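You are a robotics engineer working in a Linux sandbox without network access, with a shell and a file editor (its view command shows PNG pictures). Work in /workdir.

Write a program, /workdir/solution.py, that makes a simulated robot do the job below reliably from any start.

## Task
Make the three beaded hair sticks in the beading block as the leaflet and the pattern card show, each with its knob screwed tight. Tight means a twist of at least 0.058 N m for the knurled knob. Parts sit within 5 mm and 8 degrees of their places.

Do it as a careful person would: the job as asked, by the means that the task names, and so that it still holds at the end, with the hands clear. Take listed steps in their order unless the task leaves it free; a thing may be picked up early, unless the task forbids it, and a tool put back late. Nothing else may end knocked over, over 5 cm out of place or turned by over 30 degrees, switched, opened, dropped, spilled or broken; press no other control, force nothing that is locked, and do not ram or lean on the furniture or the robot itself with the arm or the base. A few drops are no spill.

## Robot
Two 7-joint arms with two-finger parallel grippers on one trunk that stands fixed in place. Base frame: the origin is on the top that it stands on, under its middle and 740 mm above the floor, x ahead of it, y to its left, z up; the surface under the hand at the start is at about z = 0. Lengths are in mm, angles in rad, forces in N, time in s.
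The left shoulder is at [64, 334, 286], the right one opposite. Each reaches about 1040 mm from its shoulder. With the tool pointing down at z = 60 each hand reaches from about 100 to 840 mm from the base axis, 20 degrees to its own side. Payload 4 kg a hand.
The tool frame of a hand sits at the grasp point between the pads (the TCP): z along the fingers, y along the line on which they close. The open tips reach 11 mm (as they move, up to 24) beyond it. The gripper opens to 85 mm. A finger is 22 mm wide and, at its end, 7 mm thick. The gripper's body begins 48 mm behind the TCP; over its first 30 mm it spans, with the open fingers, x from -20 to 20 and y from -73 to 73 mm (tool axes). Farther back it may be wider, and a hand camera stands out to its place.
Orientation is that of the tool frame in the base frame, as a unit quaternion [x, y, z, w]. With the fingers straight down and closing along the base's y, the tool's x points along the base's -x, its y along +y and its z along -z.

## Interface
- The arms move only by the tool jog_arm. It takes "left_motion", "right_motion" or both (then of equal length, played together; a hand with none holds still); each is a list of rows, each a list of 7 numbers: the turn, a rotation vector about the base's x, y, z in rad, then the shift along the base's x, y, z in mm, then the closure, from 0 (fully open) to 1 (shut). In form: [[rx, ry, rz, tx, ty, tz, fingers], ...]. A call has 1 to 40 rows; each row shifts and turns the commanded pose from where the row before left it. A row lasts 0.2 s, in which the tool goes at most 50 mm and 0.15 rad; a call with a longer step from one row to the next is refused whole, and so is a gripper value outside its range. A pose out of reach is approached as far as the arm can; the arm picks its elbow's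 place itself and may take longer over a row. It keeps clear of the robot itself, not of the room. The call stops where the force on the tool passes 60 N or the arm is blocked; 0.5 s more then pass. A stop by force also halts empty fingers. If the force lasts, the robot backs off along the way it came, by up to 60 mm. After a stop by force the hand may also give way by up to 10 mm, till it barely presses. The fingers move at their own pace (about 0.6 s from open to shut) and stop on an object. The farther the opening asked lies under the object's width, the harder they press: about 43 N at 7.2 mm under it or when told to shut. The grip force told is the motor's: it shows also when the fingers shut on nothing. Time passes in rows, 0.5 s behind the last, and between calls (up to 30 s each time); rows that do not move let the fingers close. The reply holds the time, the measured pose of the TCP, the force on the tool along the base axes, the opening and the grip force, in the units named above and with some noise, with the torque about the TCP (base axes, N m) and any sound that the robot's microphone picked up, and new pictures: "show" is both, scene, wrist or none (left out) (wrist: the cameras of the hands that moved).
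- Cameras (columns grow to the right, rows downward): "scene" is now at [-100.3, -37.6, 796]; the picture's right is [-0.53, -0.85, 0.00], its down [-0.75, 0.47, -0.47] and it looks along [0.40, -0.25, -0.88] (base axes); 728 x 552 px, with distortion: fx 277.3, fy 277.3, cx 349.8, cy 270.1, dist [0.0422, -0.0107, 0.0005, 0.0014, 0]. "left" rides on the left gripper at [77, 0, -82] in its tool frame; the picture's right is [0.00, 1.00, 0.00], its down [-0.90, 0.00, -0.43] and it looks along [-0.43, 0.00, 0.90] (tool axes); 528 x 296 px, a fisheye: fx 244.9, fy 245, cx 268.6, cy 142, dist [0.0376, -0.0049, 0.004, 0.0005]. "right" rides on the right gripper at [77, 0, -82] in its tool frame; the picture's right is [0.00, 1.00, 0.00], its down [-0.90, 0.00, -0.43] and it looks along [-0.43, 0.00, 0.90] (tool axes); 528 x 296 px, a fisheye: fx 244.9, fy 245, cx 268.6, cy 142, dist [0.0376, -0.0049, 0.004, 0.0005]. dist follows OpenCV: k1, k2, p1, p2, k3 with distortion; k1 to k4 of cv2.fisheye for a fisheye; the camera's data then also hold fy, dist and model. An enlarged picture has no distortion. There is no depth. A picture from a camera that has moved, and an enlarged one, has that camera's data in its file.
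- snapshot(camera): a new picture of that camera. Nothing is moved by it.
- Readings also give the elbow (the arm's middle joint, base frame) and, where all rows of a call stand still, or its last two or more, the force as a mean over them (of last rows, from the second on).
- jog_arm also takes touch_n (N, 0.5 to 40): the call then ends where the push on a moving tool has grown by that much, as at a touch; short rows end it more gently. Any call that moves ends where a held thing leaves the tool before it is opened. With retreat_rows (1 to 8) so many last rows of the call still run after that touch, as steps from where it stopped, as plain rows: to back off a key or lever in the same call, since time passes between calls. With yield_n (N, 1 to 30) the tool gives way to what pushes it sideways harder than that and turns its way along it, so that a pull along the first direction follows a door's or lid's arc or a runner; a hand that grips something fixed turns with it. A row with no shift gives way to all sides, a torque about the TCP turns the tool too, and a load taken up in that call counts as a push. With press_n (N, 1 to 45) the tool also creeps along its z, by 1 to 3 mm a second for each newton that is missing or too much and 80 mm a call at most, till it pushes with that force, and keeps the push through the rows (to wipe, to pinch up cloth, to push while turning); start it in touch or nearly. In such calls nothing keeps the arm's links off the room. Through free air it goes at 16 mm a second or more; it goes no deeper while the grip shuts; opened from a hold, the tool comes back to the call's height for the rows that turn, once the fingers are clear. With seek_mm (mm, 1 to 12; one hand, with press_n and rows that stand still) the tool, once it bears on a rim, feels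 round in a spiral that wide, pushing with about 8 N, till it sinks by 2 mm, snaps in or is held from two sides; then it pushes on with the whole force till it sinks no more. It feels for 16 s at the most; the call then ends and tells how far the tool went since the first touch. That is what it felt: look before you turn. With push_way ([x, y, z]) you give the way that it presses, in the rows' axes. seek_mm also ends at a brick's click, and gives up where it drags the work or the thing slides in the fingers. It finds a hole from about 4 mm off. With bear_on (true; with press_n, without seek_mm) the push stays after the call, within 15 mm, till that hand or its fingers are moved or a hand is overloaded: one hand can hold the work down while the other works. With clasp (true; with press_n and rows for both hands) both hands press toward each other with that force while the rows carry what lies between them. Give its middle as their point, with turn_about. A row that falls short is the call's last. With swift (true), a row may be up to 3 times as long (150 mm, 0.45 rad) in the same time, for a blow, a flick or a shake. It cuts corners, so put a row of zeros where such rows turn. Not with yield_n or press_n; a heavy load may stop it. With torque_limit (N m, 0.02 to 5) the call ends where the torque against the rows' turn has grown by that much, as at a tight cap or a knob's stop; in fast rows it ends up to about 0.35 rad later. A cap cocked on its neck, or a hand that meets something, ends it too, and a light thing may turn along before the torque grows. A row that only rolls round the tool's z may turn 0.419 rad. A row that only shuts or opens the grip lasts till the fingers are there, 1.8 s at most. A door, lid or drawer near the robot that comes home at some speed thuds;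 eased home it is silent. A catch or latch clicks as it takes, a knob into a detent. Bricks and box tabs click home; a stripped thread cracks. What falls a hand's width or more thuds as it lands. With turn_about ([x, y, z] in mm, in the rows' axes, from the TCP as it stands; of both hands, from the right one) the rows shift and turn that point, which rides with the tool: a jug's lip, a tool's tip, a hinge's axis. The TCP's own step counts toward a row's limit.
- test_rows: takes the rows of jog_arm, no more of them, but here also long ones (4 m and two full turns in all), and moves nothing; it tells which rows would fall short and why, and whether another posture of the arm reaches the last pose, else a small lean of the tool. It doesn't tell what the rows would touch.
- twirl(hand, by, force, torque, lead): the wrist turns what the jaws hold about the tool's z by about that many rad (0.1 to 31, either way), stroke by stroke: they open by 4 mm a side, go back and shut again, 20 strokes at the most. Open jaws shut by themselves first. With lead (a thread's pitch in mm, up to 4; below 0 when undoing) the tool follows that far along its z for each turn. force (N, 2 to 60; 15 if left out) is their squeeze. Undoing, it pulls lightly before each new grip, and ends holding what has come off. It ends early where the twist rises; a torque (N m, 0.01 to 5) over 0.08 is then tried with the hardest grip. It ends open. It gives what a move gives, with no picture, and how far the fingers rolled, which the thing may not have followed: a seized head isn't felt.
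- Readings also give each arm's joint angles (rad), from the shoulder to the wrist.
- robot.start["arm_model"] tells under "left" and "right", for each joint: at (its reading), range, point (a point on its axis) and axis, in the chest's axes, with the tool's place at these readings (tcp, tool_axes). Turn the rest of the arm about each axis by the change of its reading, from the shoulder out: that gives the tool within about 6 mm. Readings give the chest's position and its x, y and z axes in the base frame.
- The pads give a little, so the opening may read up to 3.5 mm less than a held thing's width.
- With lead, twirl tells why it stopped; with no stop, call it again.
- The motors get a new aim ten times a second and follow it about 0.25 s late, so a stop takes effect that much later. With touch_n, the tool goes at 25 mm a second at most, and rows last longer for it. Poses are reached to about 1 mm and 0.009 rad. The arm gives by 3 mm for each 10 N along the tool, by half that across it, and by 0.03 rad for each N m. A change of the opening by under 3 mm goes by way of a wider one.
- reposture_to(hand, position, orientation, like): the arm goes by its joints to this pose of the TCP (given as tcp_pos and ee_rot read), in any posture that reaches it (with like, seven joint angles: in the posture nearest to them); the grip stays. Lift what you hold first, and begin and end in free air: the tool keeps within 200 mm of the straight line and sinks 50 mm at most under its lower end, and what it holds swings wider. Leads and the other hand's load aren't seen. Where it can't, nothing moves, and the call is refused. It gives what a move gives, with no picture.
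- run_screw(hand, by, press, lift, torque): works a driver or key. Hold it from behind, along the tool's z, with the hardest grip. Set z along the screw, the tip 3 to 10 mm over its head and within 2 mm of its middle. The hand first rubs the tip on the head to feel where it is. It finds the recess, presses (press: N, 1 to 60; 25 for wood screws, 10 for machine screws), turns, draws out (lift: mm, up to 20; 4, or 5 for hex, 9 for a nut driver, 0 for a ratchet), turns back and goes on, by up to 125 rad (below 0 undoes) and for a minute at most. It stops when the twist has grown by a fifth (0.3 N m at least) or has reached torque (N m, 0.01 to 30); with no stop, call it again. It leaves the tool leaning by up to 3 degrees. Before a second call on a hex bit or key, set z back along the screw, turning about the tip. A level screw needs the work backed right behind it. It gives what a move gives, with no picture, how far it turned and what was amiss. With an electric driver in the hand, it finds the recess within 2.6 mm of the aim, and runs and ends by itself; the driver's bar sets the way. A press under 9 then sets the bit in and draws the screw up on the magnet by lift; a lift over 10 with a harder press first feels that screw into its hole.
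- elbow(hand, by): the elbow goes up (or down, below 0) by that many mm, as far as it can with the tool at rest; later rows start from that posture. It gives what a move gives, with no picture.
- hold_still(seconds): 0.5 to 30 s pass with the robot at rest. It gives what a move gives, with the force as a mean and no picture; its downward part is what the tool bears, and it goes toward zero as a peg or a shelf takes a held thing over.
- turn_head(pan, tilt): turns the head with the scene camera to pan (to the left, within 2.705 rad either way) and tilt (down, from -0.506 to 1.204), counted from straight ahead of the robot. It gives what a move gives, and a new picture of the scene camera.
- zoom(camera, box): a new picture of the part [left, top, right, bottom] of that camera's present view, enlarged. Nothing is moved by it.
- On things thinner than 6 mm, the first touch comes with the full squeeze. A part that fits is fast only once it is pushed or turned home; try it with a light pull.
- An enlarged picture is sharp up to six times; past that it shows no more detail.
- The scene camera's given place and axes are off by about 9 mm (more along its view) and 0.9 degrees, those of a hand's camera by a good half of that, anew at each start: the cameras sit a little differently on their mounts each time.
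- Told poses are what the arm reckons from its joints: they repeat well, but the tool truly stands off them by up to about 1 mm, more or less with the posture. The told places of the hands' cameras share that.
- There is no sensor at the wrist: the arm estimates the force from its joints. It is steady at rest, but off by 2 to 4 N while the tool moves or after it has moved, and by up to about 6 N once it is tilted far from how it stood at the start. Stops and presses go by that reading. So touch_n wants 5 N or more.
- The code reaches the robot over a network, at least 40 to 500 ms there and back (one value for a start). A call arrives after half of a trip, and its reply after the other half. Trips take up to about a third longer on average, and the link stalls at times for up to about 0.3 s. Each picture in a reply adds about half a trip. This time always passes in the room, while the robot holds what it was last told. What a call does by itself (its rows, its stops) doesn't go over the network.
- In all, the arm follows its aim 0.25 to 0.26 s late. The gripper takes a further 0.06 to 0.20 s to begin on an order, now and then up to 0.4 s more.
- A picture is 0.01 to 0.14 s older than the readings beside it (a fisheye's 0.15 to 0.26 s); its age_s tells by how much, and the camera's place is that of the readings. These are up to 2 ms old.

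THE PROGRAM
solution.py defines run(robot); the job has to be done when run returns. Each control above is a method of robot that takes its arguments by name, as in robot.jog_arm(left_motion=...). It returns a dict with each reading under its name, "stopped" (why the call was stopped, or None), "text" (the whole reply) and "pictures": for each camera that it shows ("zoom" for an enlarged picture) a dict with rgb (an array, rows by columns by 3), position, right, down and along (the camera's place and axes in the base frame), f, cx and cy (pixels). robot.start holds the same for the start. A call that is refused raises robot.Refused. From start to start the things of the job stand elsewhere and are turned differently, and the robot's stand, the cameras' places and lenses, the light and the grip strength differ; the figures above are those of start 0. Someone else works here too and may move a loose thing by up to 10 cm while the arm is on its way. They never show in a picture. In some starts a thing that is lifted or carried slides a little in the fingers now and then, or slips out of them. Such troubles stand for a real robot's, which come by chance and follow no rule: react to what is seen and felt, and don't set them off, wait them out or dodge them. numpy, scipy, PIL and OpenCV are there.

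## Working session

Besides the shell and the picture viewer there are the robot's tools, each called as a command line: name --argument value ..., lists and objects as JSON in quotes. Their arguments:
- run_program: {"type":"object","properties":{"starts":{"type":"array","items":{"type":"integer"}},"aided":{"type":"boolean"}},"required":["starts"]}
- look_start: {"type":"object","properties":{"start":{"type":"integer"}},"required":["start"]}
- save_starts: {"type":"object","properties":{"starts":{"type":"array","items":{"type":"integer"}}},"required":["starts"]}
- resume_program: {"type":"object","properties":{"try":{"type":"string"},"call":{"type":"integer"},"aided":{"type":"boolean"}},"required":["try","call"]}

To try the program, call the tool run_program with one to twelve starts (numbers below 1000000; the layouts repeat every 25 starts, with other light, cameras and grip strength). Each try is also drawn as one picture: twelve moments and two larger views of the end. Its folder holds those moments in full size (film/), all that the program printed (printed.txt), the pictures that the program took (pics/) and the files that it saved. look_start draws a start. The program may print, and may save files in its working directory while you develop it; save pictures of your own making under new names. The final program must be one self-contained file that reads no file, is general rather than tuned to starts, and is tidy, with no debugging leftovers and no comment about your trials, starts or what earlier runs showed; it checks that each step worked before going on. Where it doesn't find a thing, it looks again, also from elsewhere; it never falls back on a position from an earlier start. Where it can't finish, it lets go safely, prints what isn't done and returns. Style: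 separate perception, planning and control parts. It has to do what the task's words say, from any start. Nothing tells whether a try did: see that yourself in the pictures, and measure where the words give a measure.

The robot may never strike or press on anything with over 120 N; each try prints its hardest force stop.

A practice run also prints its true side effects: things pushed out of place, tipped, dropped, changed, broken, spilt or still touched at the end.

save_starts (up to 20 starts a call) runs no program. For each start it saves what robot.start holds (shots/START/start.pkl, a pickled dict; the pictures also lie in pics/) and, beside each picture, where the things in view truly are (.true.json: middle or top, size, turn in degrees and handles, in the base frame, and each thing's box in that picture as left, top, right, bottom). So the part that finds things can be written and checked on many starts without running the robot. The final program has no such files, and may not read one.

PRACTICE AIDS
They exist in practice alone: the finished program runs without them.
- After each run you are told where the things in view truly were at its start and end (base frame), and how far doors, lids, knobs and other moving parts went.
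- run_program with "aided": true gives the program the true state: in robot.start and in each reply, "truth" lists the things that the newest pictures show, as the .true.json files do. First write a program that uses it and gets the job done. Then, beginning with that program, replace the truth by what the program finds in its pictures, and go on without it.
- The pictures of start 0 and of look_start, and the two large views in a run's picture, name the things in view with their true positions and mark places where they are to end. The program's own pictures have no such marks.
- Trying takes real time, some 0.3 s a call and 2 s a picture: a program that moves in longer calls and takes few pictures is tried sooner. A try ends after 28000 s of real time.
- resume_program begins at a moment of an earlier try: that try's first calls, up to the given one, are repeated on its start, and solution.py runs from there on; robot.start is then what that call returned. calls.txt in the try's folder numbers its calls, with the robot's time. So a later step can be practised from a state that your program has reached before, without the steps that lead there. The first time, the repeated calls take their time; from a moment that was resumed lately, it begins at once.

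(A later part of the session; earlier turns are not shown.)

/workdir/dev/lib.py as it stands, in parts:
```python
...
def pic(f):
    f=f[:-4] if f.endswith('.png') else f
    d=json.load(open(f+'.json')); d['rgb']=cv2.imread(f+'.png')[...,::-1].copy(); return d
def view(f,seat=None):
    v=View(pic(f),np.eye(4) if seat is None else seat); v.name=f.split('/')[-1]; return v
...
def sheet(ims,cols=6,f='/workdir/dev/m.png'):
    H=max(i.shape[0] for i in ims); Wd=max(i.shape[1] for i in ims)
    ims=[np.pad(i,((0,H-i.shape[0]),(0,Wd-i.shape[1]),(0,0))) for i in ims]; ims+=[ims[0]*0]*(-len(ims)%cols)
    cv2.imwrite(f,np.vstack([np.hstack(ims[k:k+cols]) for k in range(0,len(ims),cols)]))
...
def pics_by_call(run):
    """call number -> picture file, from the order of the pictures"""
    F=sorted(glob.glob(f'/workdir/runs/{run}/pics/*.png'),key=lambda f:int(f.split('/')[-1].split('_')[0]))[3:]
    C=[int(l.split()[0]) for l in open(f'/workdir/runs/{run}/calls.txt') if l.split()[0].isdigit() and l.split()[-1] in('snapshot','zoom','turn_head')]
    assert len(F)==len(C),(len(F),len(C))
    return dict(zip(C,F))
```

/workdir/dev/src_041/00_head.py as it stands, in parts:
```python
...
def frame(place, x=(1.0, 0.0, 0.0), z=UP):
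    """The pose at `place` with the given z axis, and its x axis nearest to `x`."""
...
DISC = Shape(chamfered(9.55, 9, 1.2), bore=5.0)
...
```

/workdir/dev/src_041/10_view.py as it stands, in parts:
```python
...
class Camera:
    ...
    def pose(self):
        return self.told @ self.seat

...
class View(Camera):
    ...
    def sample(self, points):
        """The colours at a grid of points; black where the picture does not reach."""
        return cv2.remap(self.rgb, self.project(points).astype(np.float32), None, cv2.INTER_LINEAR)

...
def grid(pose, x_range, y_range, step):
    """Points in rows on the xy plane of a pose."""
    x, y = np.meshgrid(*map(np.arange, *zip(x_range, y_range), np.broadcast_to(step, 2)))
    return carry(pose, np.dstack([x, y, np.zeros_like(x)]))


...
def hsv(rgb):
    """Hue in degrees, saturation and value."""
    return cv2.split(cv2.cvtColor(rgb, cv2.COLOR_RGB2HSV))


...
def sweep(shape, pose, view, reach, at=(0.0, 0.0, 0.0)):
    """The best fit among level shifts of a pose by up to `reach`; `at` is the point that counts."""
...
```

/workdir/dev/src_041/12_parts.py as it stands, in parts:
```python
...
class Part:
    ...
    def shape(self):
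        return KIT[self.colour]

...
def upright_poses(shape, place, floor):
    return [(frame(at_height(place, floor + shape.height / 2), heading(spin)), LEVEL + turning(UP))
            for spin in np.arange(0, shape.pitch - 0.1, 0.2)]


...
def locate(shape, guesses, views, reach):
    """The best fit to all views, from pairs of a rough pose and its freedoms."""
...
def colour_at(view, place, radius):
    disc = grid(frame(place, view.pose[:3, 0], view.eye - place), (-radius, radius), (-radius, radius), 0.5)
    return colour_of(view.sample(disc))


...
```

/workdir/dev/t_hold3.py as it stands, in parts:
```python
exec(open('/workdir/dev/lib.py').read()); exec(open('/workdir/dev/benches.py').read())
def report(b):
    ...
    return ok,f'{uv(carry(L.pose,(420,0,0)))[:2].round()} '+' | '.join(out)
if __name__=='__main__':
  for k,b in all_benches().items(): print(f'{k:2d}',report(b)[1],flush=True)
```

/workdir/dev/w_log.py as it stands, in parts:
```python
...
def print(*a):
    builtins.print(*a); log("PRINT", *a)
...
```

View /workdir/runs/041_start52/film.png

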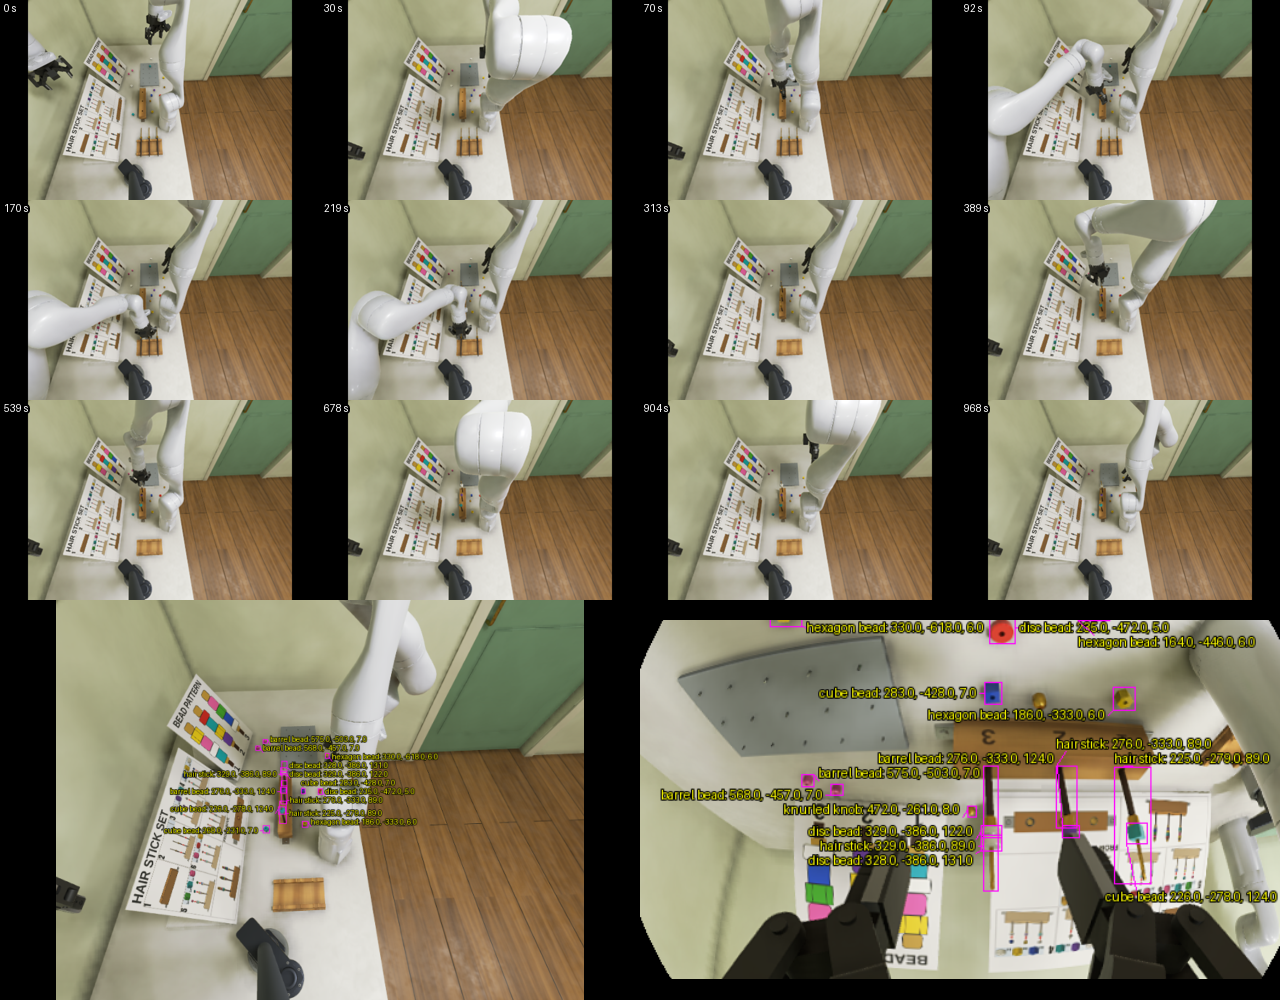

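```bash
cd /workdir; cat dev/src/12_parts.py
```

```text
# ---- Beads and knobs -----------------------------------------------------------------

@dataclass(eq=False)
class Part:
    """A bead or knob on the table.  `fit` is its pose, once it has been seen from near by."""
    colour: str
    place: np.ndarray
    votes: int = 1
    fit: Fit = None

    @property
    def shape(self):
        return KIT[self.colour]

    @property
    def is_sure(self):
        """From afar, marks on the pale table can pass for a white bead, and the block's grain for brass."""
        return self.fit is not None or not self.is_on_block and (self.colour != "white" or self.votes > 2)

    @property
    def is_on_block(self):
        return self.place[2] > BLOCK_SIZE[2]

    def box(self):
        return Box.rod(self.place - UP, self.place + UP, self.shape.radius + (1 if self.fit else 2.5))


def in_plain_sight(eye, point, solids):
    way = point + np.linspace(0, 0.85, 60)[:, None] * (eye - point)
    return all(solid.distance(way).min() > 0 for solid in solids)


def coloured_spots(rgb, step):
    """Colour and pixels of each patch that has a part's size."""
    hue, saturation, value = hsv(smooth(rgb, 0.7))
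    for names, (middle, spread) in FAMILIES.items():
        strong = saturation > (0.42 if names == GOLDEN else 0.3)
        mask = (np.abs(wrap(hue - middle, 360)) < spread) & strong & (value > 0.15)
        mask = cv2.morphologyEx(np.uint8(mask), cv2.MORPH_CLOSE, np.ones((3, 3), np.uint8))
        for patch in blobs(mask):
            sides = sorted(cv2.minAreaRect(np.float32(np.column_stack(patch) * step))[1])
            if 70 < len(patch[0]) * step ** 2 < 650 and sides[0] > 8 and sides[1] < 36:
                yield hue_name(hue[patch]), patch


def white_spots(rgb, step, on_mat):
    """A white bead shows as a dark hole in a ring that is bright all round."""
    _, saturation, value = hsv(rgb)
    ring, value = ring_kernel(5, 6.5, step), smooth(value, 1 / step)
    level, tint = (cv2.filter2D(channel, -1, ring) for channel in (value, saturation))
    around = cv2.filter2D(value, -1, ring_kernel(13, 18, step))
    hole = (cv2.erode(value, np.uint8(ring > 0)) - value) / (level + 0.01)
    hole *= (tint < 0.22) & (level > 0.35) & (level > around * np.where(on_mat, 1.1, 0.92))
    return [("white", ([row], [column])) for row, column in peaks(hole, 0.05, 8)]


def spot_parts(views, area, solids, mat):
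    """The parts that the views show on a level grid of points, best attested first."""
    points, step, floor = area + 10 * UP, norm(area[0, 1] - area[0, 0]), area[0, 0, 2]
    on_mat = mat.box.distance(area) < 1 if mat else False
    groups = []
    for view in views:
        rgb = view.sample(points)
        for colour, patch in [*coloured_spots(rgb, step), *white_spots(rgb, step, on_mat)]:
            point = points[patch].mean(0)
            if unit(view.eye - point)[2] < 0.6 or not in_plain_sight(view.eye, point, solids):
                continue
            top = floor + (9 if colour == "white" else 7) + (MAT_HEIGHT if mat and mat.inside(point) > 0 else 0)
            point = view.on_level(view.project(point), top)
            group = next((group for group in groups
                          if alike(group[0][0], colour) and apart(group[0][1], point) < 13), None)
            if group is None:
                groups.append(group := [])
            group.append((colour, point))
    parts = []
    for group in sorted(groups, key=lambda group: (group[0][0] == "white", -len(group))):
        colours, places = zip(*group)
        part = Part(max(colours, key=colours.count), np.median(places, axis=0), len(group))
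        is_free = all(solid.distance(at_height(part.place, floor + 3)) > 0 for solid in solids)
        if is_free and all(apart(part.place, other.place) > 12 for other in parts):
            parts.append(part)
    return sorted(parts, key=lambda part: -part.votes)


def upright_poses(shape, place, floor):
    return [(frame(at_height(place, floor + shape.height / 2), heading(spin)), LEVEL + turning(UP))
            for spin in np.arange(0, shape.pitch - 0.1, 0.2)]


def resting_poses(shape, part, mat):
    """Each way that a shape can rest at a part's place, with the freedoms that it then has."""
    place = part.place
    depth = mat.inside(place) if mat else -100
    floors = [0.0] * bool(depth < 3) + [MAT_HEIGHT] * bool(depth > -6)
    for floor in [BLOCK_SIZE[2]] if part.is_on_block else floors:
        yield from upright_poses(shape, place, floor)
        for way in np.arange(0, math.pi * (2 if shape.has_top else 1), 0.2):
            yield frame(at_height(place, floor + shape.width / 2), UP, heading(way)), LEVEL + turning(UP)
    if -shape.radius - 3 < depth < 4:
        hinge = np.cross(mat.inward(place), UP)
        for slope in (0.35, 0.6, 0.85):
            height = shape.width / 2 * math.sin(slope) + shape.height / 2 * (math.cos(slope) - 1)
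            for pose, _ in upright_poses(shape, place, height):
                pose = moved(pose, turn=hinge * slope)
                yield pose, LEVEL + turning(hinge) + sliding(UP) + turning(pose[:3, 2]) * (not shape.is_round)


def locate(shape, guesses, views, reach):
    """The best fit to all views, from pairs of a rough pose and its freedoms."""
    rough = []
    for pose, freedoms in guesses:
        pose = sweep(shape, pose, views[-1], reach).pose
        rough.append((sum(sweep(shape, pose, view, 1).evidence for view in views), pose, freedoms))
    rough.sort(key=lambda entry: -entry[0])
    return best_of(refine(shape, pose, views, freedoms) for _, pose, freedoms in rough[:5])


def colour_at(view, place, radius):
    disc = grid(frame(place, view.pose[:3, 0], view.eye - place), (-radius, radius), (-radius, radius), 0.5)
    return colour_of(view.sample(disc))


def is_shown(fit, colour, view):
    """Whether a view has both the edges and the colour of a fit."""
    return sweep(fit.shape, fit.pose, view, 1).quality > 0.24 and alike(colour, colour_at(view, fit.place, 6))


def measure_part(part, views, mat):
    """The part's colour and pose from close views, or None if it is not at its place."""
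    def fit_as(shape):
        """All views together tell the most, unless they disagree; then the last one counts."""
        guesses, reach = list(resting_poses(shape, part, mat)), 4 if part.fit else 10
        joint = locate(shape, guesses, views, reach)
        last = locate(shape, guesses, views[-1:], reach) if len(views) > 1 else joint
        return last if last.quality > joint.quality + 0.15 else joint

    fits = {colour: fit_as(KIT[colour]) for colour in KIT if alike(colour, part.colour)}
    colour = max(fits, key=lambda name: fits[name].evidence + 4 * (name == part.colour))
    return (colour, fits[colour]) if is_shown(fits[colour], colour, views[-1]) else None


def measure_held(shape, expected, tool, view):
    """A held part's pose in the tool's frame.  Between the pads it can only slide and swing."""
    pose, hinge = tool @ expected, tool[:3, 1]
    ahead = unit(np.cross(hinge, pose[:3, 2]))

    def fit_with(swings, freedoms):
        slides = [moved(pose, ahead * k, hinge * swing) for k in np.arange(-7, 7.1, 0.5) for swing in swings]
        rough = max(slides, key=lambda tried: sweep(shape, tried, view, 0).evidence - 0.5 * norm(tried - pose))
        return refine(shape, rough, [view], sliding(ahead, hinge) + freedoms, stiffness=0.3)

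    straight, swung = fit_with([0], []), fit_with(np.arange(-0.3, 0.31, 0.1), turning(hinge))
    fit = swung if swung.quality > straight.quality + 0.06 else straight
    return Fit(shape, inverse(tool) @ fit.pose, fit.found, fit.sought)


# ---- Sticks --------------------------------------------------------------------------

@dataclass(eq=False)
class Stick:
    """A lying stick.  Until it is seen from near by, its place is unsure along the line of sight."""
    pose: np.ndarray
    seen_from: np.ndarray
    is_awkward: bool = False

    def box(self):
        return stick_box(self.pose, 8)

    def at_level(self, height):
        """The level pose at that height which is on the line of sight."""
        place, sight = self.pose[:3, 3], self.pose[:3, 3] - self.seen_from
        return frame(place + sight * (height - place[2]) / sight[2], UP, at_height(self.pose[:3, 2], 0))

    def is_near(self, other):
        return abs(self.pose[:3, 2] @ other.pose[:3, 2]) > 0.9 and other.box().distance(self.pose[:3, 3]) < 16

    def cradle(self):
        """The piece of the cradle under its shaft."""
        on_table = frame(at_height(self.pose[:3, 3], 0), UP, at_height(self.pose[:3, 2], 0))
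        return Box.spanning(on_table, (0, -28, POINT), (24, 28, 0), pad=4)


def stick_box(pose, radius=COLLAR):
    return Box.rod(*carry(pose, [(0, 0, POINT), (0, 0, TIP)]), radius)


def line_strength(image, way, length, middles):
    """How far lines at `middles` pixels along `way` all stand out from both their sides."""
    def nearby(source, distance, direction):
        return np.roll(source, np.round(-distance * heading(direction)[:2]).astype(int), (1, 0))

    line = np.mean([nearby(image, k, way) for k in np.linspace(-length / 2, length / 2, 9)], axis=0)
    line -= np.maximum(nearby(line, 4, way + math.pi / 2), nearby(line, 4, way - math.pi / 2))
    return np.min([nearby(line, middle, way) for middle in middles], axis=0)


def spot_sticks(view, others, area, solids):
    """The lying sticks in a view, each a dark line that goes on as a golden one.  Other views tell their height."""
    points, step = area + 14 * UP, norm(area[0, 1] - area[0, 0])
    hue, saturation, value = hsv(view.sample(points))
    dark = smooth(-np.log(value + 0.1) / 2, 0.6)
    gold = smooth(saturation * (np.abs(hue - HUES["brass"] - 3) < 10) * (value > 0.2), 0.6)
    ways = np.arange(0, 2 * math.pi, deg(3))
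    scores = np.array([np.minimum(line_strength(dark, way, 30 / step, np.array([-75, -48, -21]) / step),
                                  line_strength(gold, way, 24 / step, np.array([18, 50]) / step))
                       for way in ways])
    row = frame((0, 0, 0), area[0, 1] - area[0, 0])
    sticks = []
    for at in peaks(scores.max(0), 0.06, 4)[:12]:
        way = carry(row, heading(ways[scores[:, at[0], at[1]].argmax()]))
        stick = Stick(frame(points[at], UP, way), view.eye)
        if in_plain_sight(view.eye, points[at], solids) and not any(map(stick.is_near, sticks)):
            ends = carry(stick.pose, [(0, 0, POINT), (0, 0, TIP)])
            helpers = [other for other in others if other is not view and other.shows(ends, 10).all()]
            stick.pose = measure_stick(stick, helpers + [view])
            if stick.pose is not None:
                stick.pose = stick.at_level(np.clip(stick.pose[2, 3], COLLAR, CRADLE_HEIGHT))
                sticks.append(stick)
    return sticks


def shows_pin(pose, view):
    """Whether a golden line stands out from its surroundings where a stick has its pin."""
    across = unit(np.cross(pose[:3, 2], view.eye - pose[:3, 3]))
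    line = carry(pose, [(0, 0, z) for z in range(15, 56, 4)])
    hue, saturation, _ = hsv(view.sample(line + np.array([-8, 8, -1, 0, 1])[:, None, None] * across))
    return (abs(np.median(hue[2:]) - HUES["brass"] - 3) < 8
            and np.median(saturation[2:].max(0) - saturation[:2].max(0)) > 0.1)


def measure_stick(stick, views):
    """A lying stick's pose, in its cradle or on the table, or None if it is not there."""
    along = unit(at_height(stick.pose[:3, 2], 0))
    rising = (sliding(UP) + turning(np.cross(UP, along), by=0.015)) * (len(views) > 1)
    guesses = [(moved(stick.at_level(height), slide * along, swing * UP), LEVEL + turning(UP, by=0.015) + rising)
               for height in (CRADLE_HEIGHT, COLLAR) for slide in (-4, 6, 16) for swing in np.arange(-0.06, 0.07, 0.03)]
    fit = locate(STICK, guesses, views, 7)
    is_there = sweep(STICK, fit.pose, views[-1], 1).quality > 0.24 and shows_pin(fit.pose, views[-1])
    return fit.pose if is_there else None


def measure_held_stick(expected, tool, views):
    """A held stick's pose in the tool's frame."""
    pose = tool @ expected
    along, hinge = pose[:3, 2], tool[:3, 1]
    across = np.cross(hinge, along)
    slides = [moved(pose, along * k + across * m, hinge * swing)
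              for k in np.arange(-9, 9.1, 1.5) for m in (0, -3, 3) for swing in np.arange(-0.18, 0.19, 0.045)]
    slides.sort(key=lambda tried: norm(tried - pose) - sum(sweep(STICK, tried, view, 0).evidence for view in views))
    freedoms = sliding(along, across, hinge) + turning(hinge, across, by=0.012)
    fit = best_of(refine(STICK, tried, views, freedoms, stiffness=0.3) for tried in [pose, *slides[:3]])
    return Fit(STICK, inverse(tool) @ fit.pose, fit.found, fit.sought)


def tip_height(hole):
    return hole[2] - HOLE_DEPTH + TIP - POINT


def measure_tip(view, hole, bare):
    """The tip of the stick that stands loosely in a hole, with `bare` mm of its pin showing."""
    pin = Shape([(radius, z - TIP) for radius, z in [(PIN_END[0][0], TIP - min(bare, 25)), *PIN_END]])
    place = at_height(hole, tip_height(hole))
    for reach in (8, 1.5):
        place = sweep(pin, frame(place, z=place - hole), view, reach).place
    fit = refine(pin, frame(place, z=place - hole), [view], LEVEL)
    golden = colour_at(view, fit.place - 3 * UP, 1.5) in GOLDEN
    return fit.place if fit.quality > 0.38 and golden else None


def measure_knob(hole, seat, views):
    """The knob on the stick in a hole, at most its thread's run above its seat, or None if it is not there."""
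    guesses = [(frame(at_height(hole, seat + KNOB.height / 2 + gap)), LEVEL + sliding(UP))
               for gap in np.linspace(0, THREAD_RUN, 4)]
    fit = locate(KNOB, guesses, views, 10)
    return fit.place if is_shown(fit, "brass", views[-1]) else None


def measure_gap(hole, knob, bead, views):
    """How far a knob stands above the top bead, whose shape is given."""
    axis, closed = unit(knob - hole), (KNOB.height + bead.height) / 2
    knob = refine(KNOB, frame(knob, z=axis), views, LEVEL + sliding(UP)).place
    guesses = [(frame(knob - (closed + gap) * axis, pose[:3, 0], axis), freedoms + sliding(UP))
               for gap in np.linspace(0, THREAD_RUN, 3) for pose, freedoms in upright_poses(bead, knob, 0)]
    return (knob - locate(bead, guesses, views, 1).place) @ axis - closed
```

```bash
cd /workdir; cat dev/src/10_view.py | sed -n 1,229p; cat dev/lib.py
```

```text
# ======================================================================================
# Perception
# ======================================================================================

class Camera:
    """A lens at a told pose.  `seat`, shared by all pictures of one camera, corrects the pose."""

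    def __init__(self, picture, seat, told=None):
        self.told = frame(picture["position"], picture["right"], picture["along"]) if told is None else told
        self.seat = seat
        self.focal = np.array([picture["f"], picture.get("fy", picture["f"])], float)
        self.centre = np.array([picture["cx"], picture["cy"]], float) - 0.5
        self.fisheye = picture.get("model") == "fisheye"
        self.dist = np.array(picture.get("dist", np.zeros(5)), float)
        self.size = np.array(picture["rgb"].shape[1::-1])

    @property
    def pose(self):
        return self.told @ self.seat

    @property
    def eye(self):
        return self.pose[:3, 3]

    def project(self, points):
        pose, k = self.pose, self.dist
        local = (np.asarray(points, float) - pose[:3, 3]) @ pose[:3, :3]
        flat, depth = local[..., :2], local[..., 2:]
        if self.fisheye:
            radius = np.maximum(norm(flat, axis=-1, keepdims=True), 1e-9)
            angle = np.arctan2(radius, depth)
            flat = flat * angle / radius * np.polyval([*k[::-1], 1], angle ** 2)
        else:
            flat = flat / np.maximum(depth, 1.0)
            if k.any():
                square = np.minimum(np.sum(flat ** 2, axis=-1, keepdims=True), 4.0)
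                skew = k[[3, 2]]
                flat = (flat * (np.polyval([k[4], k[1], k[0], 1], square) + 2 * (flat @ skew)[..., None])
                        + skew * square)
        return flat * self.focal + self.centre

    def rays(self, pixels):
        flat = ((np.asarray(pixels, float) - self.centre) / self.focal).reshape(-1, 1, 2)
        undo = cv2.fisheye.undistortPoints if self.fisheye else cv2.undistortPoints
        flat = undo(flat, np.eye(3), self.dist).reshape(np.shape(pixels))
        return unit(np.concatenate([flat, np.ones_like(flat[..., :1])], -1) @ self.pose[:3, :3].T)

    def on_level(self, pixels, z):
        rays = self.rays(pixels)
        return self.eye + rays * (z - self.eye[2]) / np.minimum(rays[..., 2:], -1e-3)

    def shows(self, points, border=0):
        pixels = self.project(points)
        return np.all((pixels >= border) & (pixels <= self.size - 1 - border), axis=-1)

    def scale(self, point):
        """Pixels to the mm at a point."""
        return norm(self.project(point + self.pose[:3, 0]) - self.project(point))


class View(Camera):
    """A picture, freed of its colour cast."""

    def __init__(self, picture, seat):
        super().__init__(picture, seat)
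        rgb = picture["rgb"].astype(np.float32) / 255
        some = rgb[::3, ::3].reshape(-1, 3)
        pale = some[(some.min(1) > 0.8 * some.max(1)) & (some.max(1) > 0.4) & (some.max(1) < 0.98)]
        if len(pale) > 200:
            white = pale[pale.sum(1) >= np.median(pale.sum(1))].mean(0)
            rgb *= white.mean() / white
        self.rgb = rgb
        self._edges = {}

    def sample(self, points):
        """The colours at a grid of points; black where the picture does not reach."""
        return cv2.remap(self.rgb, self.project(points).astype(np.float32), None, cv2.INTER_LINEAR)

    def edges(self, blur, spread=0.0):
        """How clearly an edge runs through each pixel, as a vector at twice the edge's angle."""
        key = round(max(blur, 0.8), 1), round(spread, 1)
        if key not in self._edges:
            if spread:
                self._edges[key] = cv2.GaussianBlur(self.edges(blur), (0, 0), spread)
            else:
                tones = np.log(cv2.GaussianBlur(self.rgb, (0, 0), key[0]) + 0.08)
                tones = 2 * tones - tones.mean(2, keepdims=True)
                across, down = (cv2.Sobel(tones, -1, *order) * key[0] / 8 for order in ((1, 0), (0, 1)))
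                xx, yy, xy = (np.sum(a * b, 2) for a, b in ((across, across), (down, down), (across, down)))
                strength = np.sqrt(xx + yy) + 1e-6
                half = 0.02 + 3 * np.median(strength)
                self._edges[key] = np.dstack([yy - xx, -2 * xy]) / (strength * (strength + half))[..., None]
        return self._edges[key]


def grid(pose, x_range, y_range, step):
    """Points in rows on the xy plane of a pose."""
    x, y = np.meshgrid(*map(np.arange, *zip(x_range, y_range), np.broadcast_to(step, 2)))
    return carry(pose, np.dstack([x, y, np.zeros_like(x)]))


def smooth(image, sigma):
    return cv2.GaussianBlur(image.astype(np.float32), (0, 0), sigma)


def hsv(rgb):
    """Hue in degrees, saturation and value."""
    return cv2.split(cv2.cvtColor(rgb, cv2.COLOR_RGB2HSV))


def peaks(score, least, spacing):
    """Rows and columns of the local maxima above `least`, highest first."""
    around = cv2.dilate(score, np.ones((2 * spacing + 1,) * 2, np.uint8))
    found = np.argwhere((score >= around) & (score > least))
    return [tuple(at) for at in found[np.argsort(-score[tuple(found.T)])]]


def blobs(mask):
    """Rows and columns of each connected patch of a mask."""
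    count, labels, boxes, _ = cv2.connectedComponentsWithStats(mask.astype(np.uint8), connectivity=4)
    for label in range(1, count):
        left, top, width, height, area = boxes[label]
        if area >= 6:
            rows, columns = np.nonzero(labels[top:top + height, left:left + width] == label)
            yield rows + top, columns + left


def ring_kernel(inner, outer, step):
    ticks = np.arange(-math.ceil(outer / step), math.ceil(outer / step) + 1) * step
    radius = np.hypot(*np.meshgrid(ticks, ticks))
    kernel = ((radius >= inner) & (radius <= outer)).astype(np.float32)
    return kernel / kernel.sum()


def meeting_point(eyes, rays):
    """The point nearest to all rays; the last but one axis counts the rays."""
    across = np.eye(3) - rays[..., :, None] * rays[..., None, :]
    pull = (across @ np.asarray(eyes)[..., None]).sum(-3)
    return np.linalg.solve(across.sum(-3) + 1e-9 * np.eye(3), pull)[..., 0]


# ---- Fitting a known shape to the edges in pictures ----------------------------------

def edge_match(shape, pose, view, edges, shifts=np.zeros((1, 2))):
    """For each shift in the picture: the edge length that is found, and the length looked for."""
    middles, spans, weights = shape.edges(pose, view.eye)
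    start, end = view.project([middles - spans / 2, middles + spans / 2])
    x, y = (end - start).T
    length = np.hypot(x, y) + 1e-9
    weights = weights * length / view.scale(pose[:3, 3])
    way = np.column_stack([x * x - y * y, 2 * x * y]) * (weights / length ** 2)[:, None]
    pixels = ((start + end) / 2 + shifts[:, None]).astype(np.float32)
    inside = np.all((pixels[0] >= 0) & (pixels[0] < view.size), axis=1)
    found = cv2.remap(edges, pixels, None, cv2.INTER_LINEAR)
    return np.einsum("sij,ij->s", found, way), weights[inside].sum()


@dataclass
class Fit:
    shape: Shape
    pose: np.ndarray
    found: float
    sought: float

    @property
    def evidence(self):
        """Edges that show speak for the pose, and those that are missing against it."""
        return self.found - 0.25 * self.sought

    @property
    def quality(self):
        return self.found / max(self.sought, 1.0)

    @property
    def place(self):
        return self.pose[:3, 3]


def sweep(shape, pose, view, reach, at=(0.0, 0.0, 0.0)):
    """The best fit among level shifts of a pose by up to `reach`; `at` is the point that counts."""
    point = carry(pose, at)
    scale = view.scale(point)
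    ticks = np.arange(-reach, reach + 0.01, 0.5)
    shifts = np.array([(x, y) for x in ticks for y in ticks if math.hypot(x, y) <= reach]) * scale
    shifts = shifts[np.argsort(norm(shifts, axis=1))]
    found, sought = edge_match(shape, pose, view, view.edges(0.2 * scale, 0.3 * scale), shifts)
    best = np.argmax(found)
    shift = view.on_level(view.project(point) + shifts[best], point[2]) - point
    return Fit(shape, moved(pose, shift), found[best], sought)


def refine(shape, pose, views, freedoms, stiffness=0.0):
    """The best fit near a pose.

    Each freedom is a shift and a turn of about the size to try; `stiffness` is the evidence
    that one such step has to bring.
    """
    freedoms = np.array([np.concatenate(freedom) for freedom in freedoms], float)
    maps = [view.edges(0.2 * view.scale(pose[:3, 3])) for view in views]

    def fit_at(steps):
        change = steps @ freedoms
        tried = moved(pose, change[:3], change[3:])
        found, sought = zip(*(edge_match(shape, tried, *pair) for pair in zip(views, maps)))
        return Fit(shape, tried, float(np.sum(found)), sum(sought))

    count = len(freedoms)
    best = minimize(lambda steps: stiffness * steps @ steps - fit_at(steps).evidence, np.zeros(count),
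                    method="Nelder-Mead",
                    options={"initial_simplex": np.vstack([np.zeros(count), np.eye(count)]),
                             "xatol": 0.04, "fatol": 0.02})
    return fit_at(best.x)


def sliding(*directions):
    return [(0.5 * np.asarray(direction), np.zeros(3)) for direction in directions]


def turning(*axes, by=0.06):
    return [(np.zeros(3), by * np.asarray(axis)) for axis in axes]


def best_of(fits):
    return max(fits, key=lambda fit: fit.evidence)


LEVEL = sliding((1, 0, 0), (0, 1, 0))
import glob, json, pickle, os, time, sys
src=''.join(open(f).read() for f in sorted(glob.glob('/workdir/dev/'+os.environ.get('SRC','src')+'/*.py')))
exec(compile(src,'sol','exec'))
np.set_printoptions(precision=2,suppress=True,linewidth=200)
K2=.5**.5
def W(u,v,z): return np.array([(u+v)*K2,(v-u)*K2,z])
def uv(P):
    P=np.array(P,float); return np.stack([(P[...,0]-P[...,1])*K2,(P[...,0]+P[...,1])*K2,P[...,2]],-1)
def pic(f):
    f=f[:-4] if f.endswith('.png') else f
    d=json.load(open(f+'.json')); d['rgb']=cv2.imread(f+'.png')[...,::-1].copy(); return d
def view(f,seat=None):
    v=View(pic(f),np.eye(4) if seat is None else seat); v.name=f.split('/')[-1]; return v
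SEAT0=moved(np.eye(4),(-1.7,-2.33,3.49),np.array([-.26,-.46,-.32])/100)
def img(v): return np.clip(v.rgb[...,::-1]*255,0,255).astype(np.uint8).copy()
def draw(im,v,fit,col=(0,0,255),s=1):
    m,sp,w=fit.shape.edges(fit.pose,v.eye)
    for a,b in zip(v.project(m-sp/2),v.project(m+sp/2)):
        cv2.line(im,tuple((((a+.5)*s-.5)*16).astype(int)),tuple((((b+.5)*s-.5)*16).astype(int)),col,1,cv2.LINE_AA,4)
    return im
def crop(im,v,P,mm=16,out=300):
    c=v.project(P); h=mm*v.scale(np.array(P,float)); k=out/(2*h)
    return cv2.warpAffine(im,np.array([[k,0,out/2-k*c[0]],[0,k,out/2-k*c[1]]]),(out,out),flags=cv2.INTER_CUBIC)
def show(v,fits,P=None,mm=16,out=300,text=''):
    P=fits[0].place if P is None else P
    o=crop(img(v),v,P,mm,out); c=v.project(P); k=out/(2*mm*v.scale(np.array(P,float)))
    for fit,col in zip(fits,[(0,0,255),(255,0,0),(0,200,0)]):
        m,sp,w=fit.shape.edges(fit.pose,v.eye)
        for a,b in zip(v.project(m-sp/3),v.project(m+sp/3)):
            cv2.line(o,tuple((((a-c)*k+out/2)*16).astype(int)),tuple((((b-c)*k+out/2)*16).astype(int)),col,1,cv2.LINE_AA,4)
    cv2.putText(o,text,(3,13),0,.42,(0,0,0),3); cv2.putText(o,text,(3,13),0,.42,(255,255,255),1)
    return o
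def sheet(ims,cols=6,f='/workdir/dev/m.png'):
    H=max(i.shape[0] for i in ims); Wd=max(i.shape[1] for i in ims)
    ims=[np.pad(i,((0,H-i.shape[0]),(0,Wd-i.shape[1]),(0,0))) for i in ims]; ims+=[ims[0]*0]*(-len(ims)%cols)
    cv2.imwrite(f,np.vstack([np.hstack(ims[k:k+cols]) for k in range(0,len(ims),cols)]))
def to8(rgb): return np.clip(rgb[...,::-1]*255,0,255).astype(np.uint8).copy()
def truths(s):
    out={}
    for f in glob.glob(f'/workdir/shots/{s}/pics/*.true.json'):
        for t in json.load(open(f))['things']: out[tuple(t['centre'])]=t
    return list(out.values())
def data(s):
    F=sorted(glob.glob(f'/workdir/runs/019_start{s}/pics/*.png')); c=pickle.load(open(f'/workdir/dev/cal{s}.pkl','rb')); seat=c['seat']
    return [view(f,seat['s' if i in(2,3) else 'l' if i==0 or i>=26 else 'r']) for i,f in enumerate(F)],c['hr']
_w=open('/workdir/dev/w_log.py').read(); exec(_w[_w.index('def bench_of'):_w.index('def save_state')])
def states(run): return [json.loads(l) for l in open(f'/workdir/runs/{run}/states.jsonl')]
def survey_views(run):
    seats={'left':np.eye(4),'right':np.eye(4)}; out=[]; side='right'
    for f in sorted(glob.glob(f'/workdir/runs/{run}/pics/*.png'))[3:]:
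        k=f[:-4].split('_')[-1]; side=side if k=='zoom' else k
        out.append(view(f,seats[side])); out[-1].side=side
    R=[v for v in out if v.side=='right']; L=[v for v in out if v.side=='left']
    wide=[v for v in R[:15] if v.fisheye]; b=calibrate(wide+R[15:20],find_block(wide[-1],W(430,-40,0),170),20)
    if L: calibrate(L[:5],b,.7)
    return dict(board=R[:3],table=R[3:15],calr=R[15:20],stick=L[:1],call=L[1:5],seats=seats,block=b)
exec(open('/workdir/dev/start0.py').read())
SURVEYS={**{s:f'021_start{s}' for s in range(4)},**{s:f'022_start{s}' for s in range(4,12)}}

def pics_by_call(run):
    """call number -> picture file, from the order of the pictures"""
    F=sorted(glob.glob(f'/workdir/runs/{run}/pics/*.png'),key=lambda f:int(f.split('/')[-1].split('_')[0]))[3:]
    C=[int(l.split()[0]) for l in open(f'/workdir/runs/{run}/calls.txt') if l.split()[0].isdigit() and l.split()[-1] in('snapshot','zoom','turn_head')]
    assert len(F)==len(C),(len(F),len(C))
    return dict(zip(C,F))
```

```bash
cd /workdir; cat > dev/pq.py <<'P'
exec(open('/workdir/dev/lib.py').read())
def shots(run):
    F=sorted(glob.glob(f'/workdir/runs/{run}/pics/*.png'),key=lambda f:int(f.split('/')[-1].split('_')[0]))[3:]; k=0; out={}
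    for line in open(f'/workdir/runs/{run}/calls.txt'):
        w=line.split()
        if len(w)>3 and w[3] in('snapshot','zoom'): out[int(w[0])]=F[k]; k+=1
    return out
if __name__=='__main__':
    run=sys.argv[1]; S=shots(run); ims=[]
    for a in sys.argv[2:]:
        lo,hi=(map(int,a.split('-')) if '-' in a else (int(a),int(a)))
        for n in S:
            if lo<=n<=hi:
                im=cv2.imread(S[n]); im=cv2.resize(im,None,fx=260/im.shape[0],fy=260/im.shape[0])[:,:260] if im.shape[0]==im.shape[1] else cv2.resize(im,(260,146))
                cv2.putText(im,str(n),(3,13),0,.45,(0,0,255),1); ims.append(im)
    sheet(ims,min(5,len(ims)))
P
python dev/pq.py 041_start52 210-245 268-345; sed -n 260,350p runs/041_start52/calls.txt | awk '{printf "%s:%s ",$1,substr($4,1,4)}'
```

```text
260:zoom 261:zoom 262:repo 263:hold 264:snap 265:zoom 266:zoom 267:test 268:jog_ 269:jog_ 270:hold 271:zoom 272:jog_ 273:hold 274:snap 275:zoom 276:test 277:jog_ 278:hold 279:zoom 280:jog_ 281:hold 282:snap 283:zoom 284:test 285:jog_ 286:hold 287:zoom 288:jog_ 289:hold 290:snap 291:zoom 292:repo 293:test 294:hold 295:zoom 296:jog_ 297:hold 298:snap 299:zoom 300:repo 301:test 302:hold 303:zoom 304:jog_ 305:hold 306:snap 307:zoom 308:test 309:jog_ 310:hold 311:zoom 312:test 313:jog_ 314:jog_ 315:hold 316:zoom 317:test 318:jog_ 319:jog_ 320:jog_ 321:jog_ 322:test 323:jog_ 324:jog_ 325:hold 326:zoom 327:jog_ 328:jog_ 329:jog_ 330:jog_ 331:jog_ 332:jog_ 333:hold 334:zoom 335:repo 336:jog_ 337:hold 338:snap 339:zoom 340:zoom 341:repo 342:hold 343:snap 344:zoom 345:zoom 346:repo 347:hold 348:snap 349:zoom 350:zoom 
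```

View /workdir/dev/m.png

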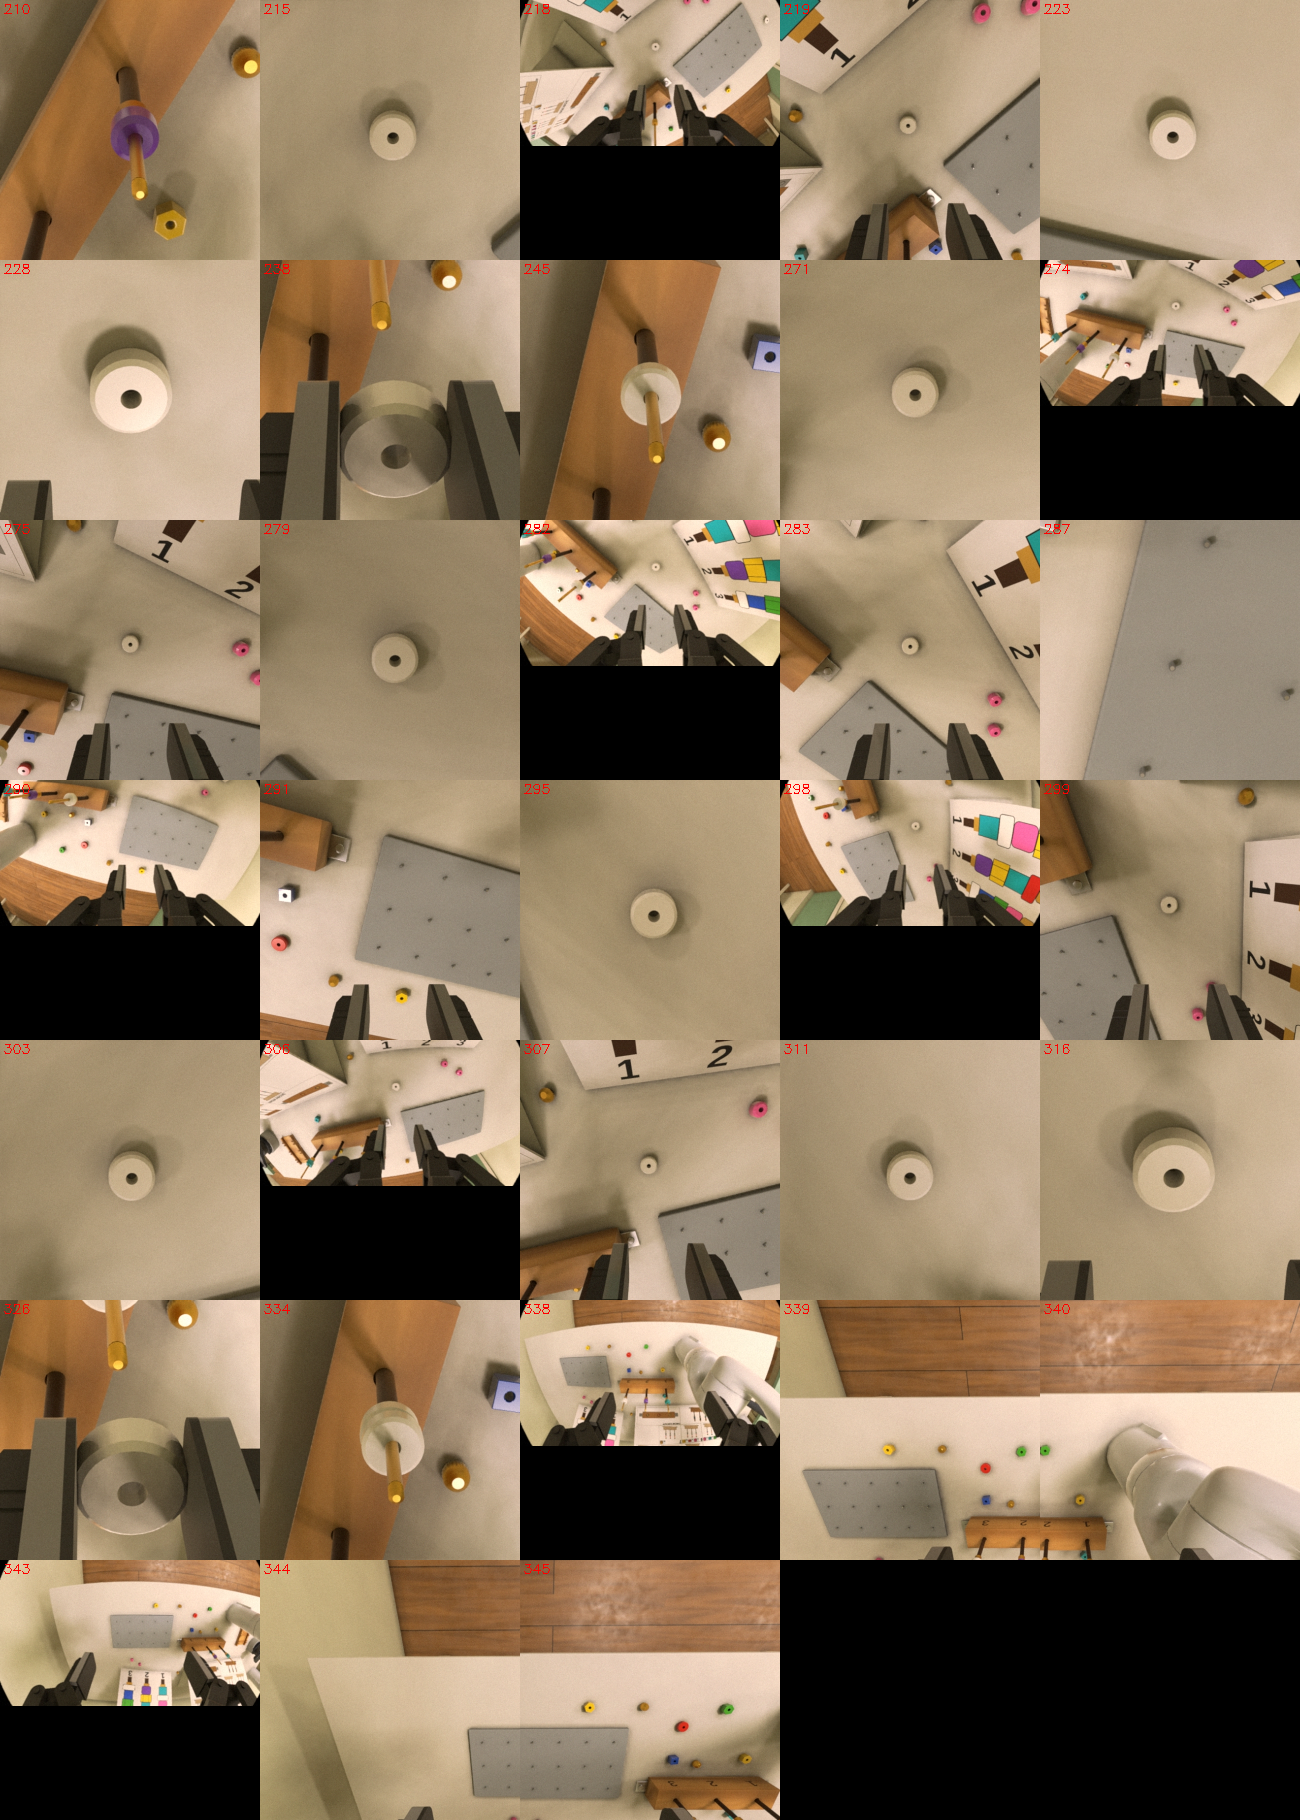

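```bash
cd /workdir; grep -n "HUES\b" dev/src/*.py | head -20; grep -n "def colour_of" -B32 -A22 dev/src/11_bench.py; grep -n "View(\|colour_of\|colour_at\|hsv(" dev/src/*.py | cut -c1-170
cat > dev/t_52.py <<'P'
exec(open('/workdir/dev/lib.py').read())
run='041_start52'; S=pics_by_call(run)
for n,P in [(215,(461,-388,5)),(223,(461,-388,5)),(245,(329,-386,121.5)),(271,(461,-388,5)),(279,(461,-388,5)),(295,(461,-388,5)),(303,(461,-388,5)),(311,(461,-388,5)),(316,(461,-388,5))]:
    v=view(S[n]); P=np.array(P,float)
    fit=locate(DISC,upright_poses(DISC,P,P[2]-4.5),[v],12)
    disc=grid(frame(fit.place,v.pose[:3,0],v.eye-fit.place),(-6,6),(-6,6),.5); c=v.sample(disc)
    raw=pic(S[n])['rgb']/255
    print(n,'q',round(sweep(DISC,fit.pose,v,1).quality,2),colour_at(v,fit.place,6),'hsv',[round(float(np.median(x)),2) for x in hsv(c)],'gain',(v.rgb/np.maximum(raw,1e-3)).reshape(-1,3)[5000])
P
python dev/t_52.py
```

```text
dev/src/11_bench.py:172:HUES = {"red": 8, "brass": 42, "yellow": 50, "green": 106, "teal": 180, "blue": 225, "purple": 265, "pink": 345}
dev/src/11_bench.py:186:    return min(HUES, key=lambda name: abs(wrap(hue - HUES[name], 360)))
dev/src/12_parts.py:204:    gold = smooth(saturation * (np.abs(hue - HUES["brass"] - 3) < 10) * (value > 0.2), 0.6)
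dev/src/12_parts.py:229:    return (abs(np.median(hue[2:]) - HUES["brass"] - 3) < 8
157-def paper_span(views, plane, marks, widths):
158-    """The left edge and the width of a sheet: brightness steps up at one side and down at the other."""
159-    start = marks.min() - max(widths)
160-    points = grid(plane, (start, marks.max() + max(widths)), (0, BOARD_LENGTH), (1, 3))
161-    tones = np.log(np.array([view.sample(points)[..., 2] for view in views]) + 0.05)
162-    rise = np.clip(tones[..., 6:] - tones[..., :-6], -0.08, 0.08).mean((0, 1))
163-    spans = []
164-    for width in widths:
165-        lefts = start + 3 + np.arange(len(rise) - width)
166-        covered = np.mean(np.abs(marks[:, None] - lefts - width / 2) < width / 2, axis=0)
167-        scores = rise[:-width] - rise[width:] + 0.05 * covered
168-        spans.append((scores.max(), lefts[scores.argmax()], width))
169-    return max(spans)[1:]
170-
171-
172-HUES = {"red": 8, "brass": 42, "yellow": 50, "green": 106, "teal": 180, "blue": 225, "purple": 265, "pink": 345}
173-GOLDEN, ROSY = ("brass", "yellow"), ("pink", "red")
174-# The colours that the light can make alike, with the middle and the spread of their hues.
175-FAMILIES = {GOLDEN: (46, 11), ROSY: (349, 32), ("green",): (106, 16), ("teal",): (183, 18),
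176-            ("blue",): (226, 16), ("purple",): (266, 18)}
177-
178-
179-def alike(colour, other):
180-    return colour == other or any(colour in names and other in names for names in FAMILIES)
181-
182-
183-def hue_name(hues):
184-    """The kit's colour that is nearest to the middle one of these hues."""
185-    hue = np.median(wrap(hues - 140, 360)) + 140
186-    return min(HUES, key=lambda name: abs(wrap(hue - HUES[name], 360)))
187-
188-
189:def colour_of(pixels):
190-    """The kit's colour that most of these pixels have, or None."""
191-    hue, saturation, value = (channel.ravel() for channel in hsv(pixels.reshape(1, -1, 3)))
192-    coloured = (saturation > 0.3) & (value > 0.1)
193-    if coloured.mean() > 0.3:
194-        return hue_name(hue[coloured])
195-    return "white" if np.median(value) > 0.3 else None
196-
197-
198-def read_pattern(rgb):
199-    """The beads of each stick, bottom up, on a square-on picture of the card (1 mm a pixel)."""
200-    _, saturation, value = hsv(rgb)
201-    cover = ((saturation > 0.35) & (value > 0.3)).sum(0) > 70
202-    columns = [run for is_column, run in runs(cover) if is_column and 25 < len(run) < 70]
203-    pattern = []
204-    for column in columns:
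205-        middle = column[len(column) // 2]
206-        rows = [colour_of(row) for row in rgb[:, middle - 12:middle + 13]]
207-        bands = [(colour, len(run)) for colour, run in runs(rows) if len(run) >= 6]
208-        brass = [k for k, (colour, _) in enumerate(bands) if colour == "brass"]
209-        between = bands[brass[0]:brass[-1]] if brass else []
210-        pattern.append(tuple(colour for colour, height in between if colour != "brass" and height > 15))
211-    complete = len(pattern) == 3 and all(len(beads) == BEADS_PER_STICK and None not in beads for beads in pattern)
dev/src/10_view.py:63:class View(Camera):
dev/src/10_view.py:108:def hsv(rgb):
dev/src/11_bench.py:13:    hue, saturation, value = hsv(rgb)
dev/src/11_bench.py:83:        value = smooth(hsv(view.sample(points))[2], 0.7) if view else np.ones(points.shape[:2])
dev/src/11_bench.py:189:def colour_of(pixels):
dev/src/11_bench.py:191:    hue, saturation, value = (channel.ravel() for channel in hsv(pixels.reshape(1, -1, 3)))
dev/src/11_bench.py:200:    _, saturation, value = hsv(rgb)
dev/src/11_bench.py:206:        rows = [colour_of(row) for row in rgb[:, middle - 12:middle + 13]]
dev/src/12_parts.py:37:    hue, saturation, value = hsv(smooth(rgb, 0.7))
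dev/src/12_parts.py:50:    _, saturation, value = hsv(rgb)
dev/src/12_parts.py:120:def colour_at(view, place, radius):
dev/src/12_parts.py:122:    return colour_of(view.sample(disc))
dev/src/12_parts.py:127:    return sweep(fit.shape, fit.pose, view, 1).quality > 0.24 and alike(colour, colour_at(view, fit.place, 6))
dev/src/12_parts.py:202:    hue, saturation, value = hsv(view.sample(points))
dev/src/12_parts.py:228:    hue, saturation, _ = hsv(view.sample(line + np.array([-8, 8, -1, 0, 1])[:, None, None] * across))
dev/src/12_parts.py:268:    golden = colour_at(view, fit.place - 3 * UP, 1.5) in GOLDEN
dev/src/30_control.py:173:        return View(control(camera=self.side, **arguments)["pictures"][name], self.seat)
dev/src/40_survey.py:66:            if (block := find_block(View(picture, np.eye(4)), ahead, 650)) is not None:
215 q 0.44 brass hsv [36.02, 0.3, 0.77] gain [1. 1. 1.]
223 q 0.0 None hsv [0.0, 0.0, 0.0] gain [0.91 1.   1.12]
245 q 0.26 yellow hsv [48.4, 0.28, 0.74] gain [0.98 1.05 0.97]
271 q 0.46 brass hsv [35.98, 0.3, 0.78] gain [1. 1. 1.]
279 q 0.45 brass hsv [36.84, 0.32, 0.67] gain [1. 1. 1.]
295 q 0.47 brass hsv [36.94, 0.33, 0.77] gain [1. 1. 1.]
303 q 0.45 brass hsv [35.69, 0.3, 0.78] gain [1. 1. 1.]
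311 q 0.47 white hsv [33.01, 0.26, 0.8] gain [1. 1. 1.]
316 q 0.35 white hsv [34.13, 0.28, 0.83] gain [1. 1. 1.]
```

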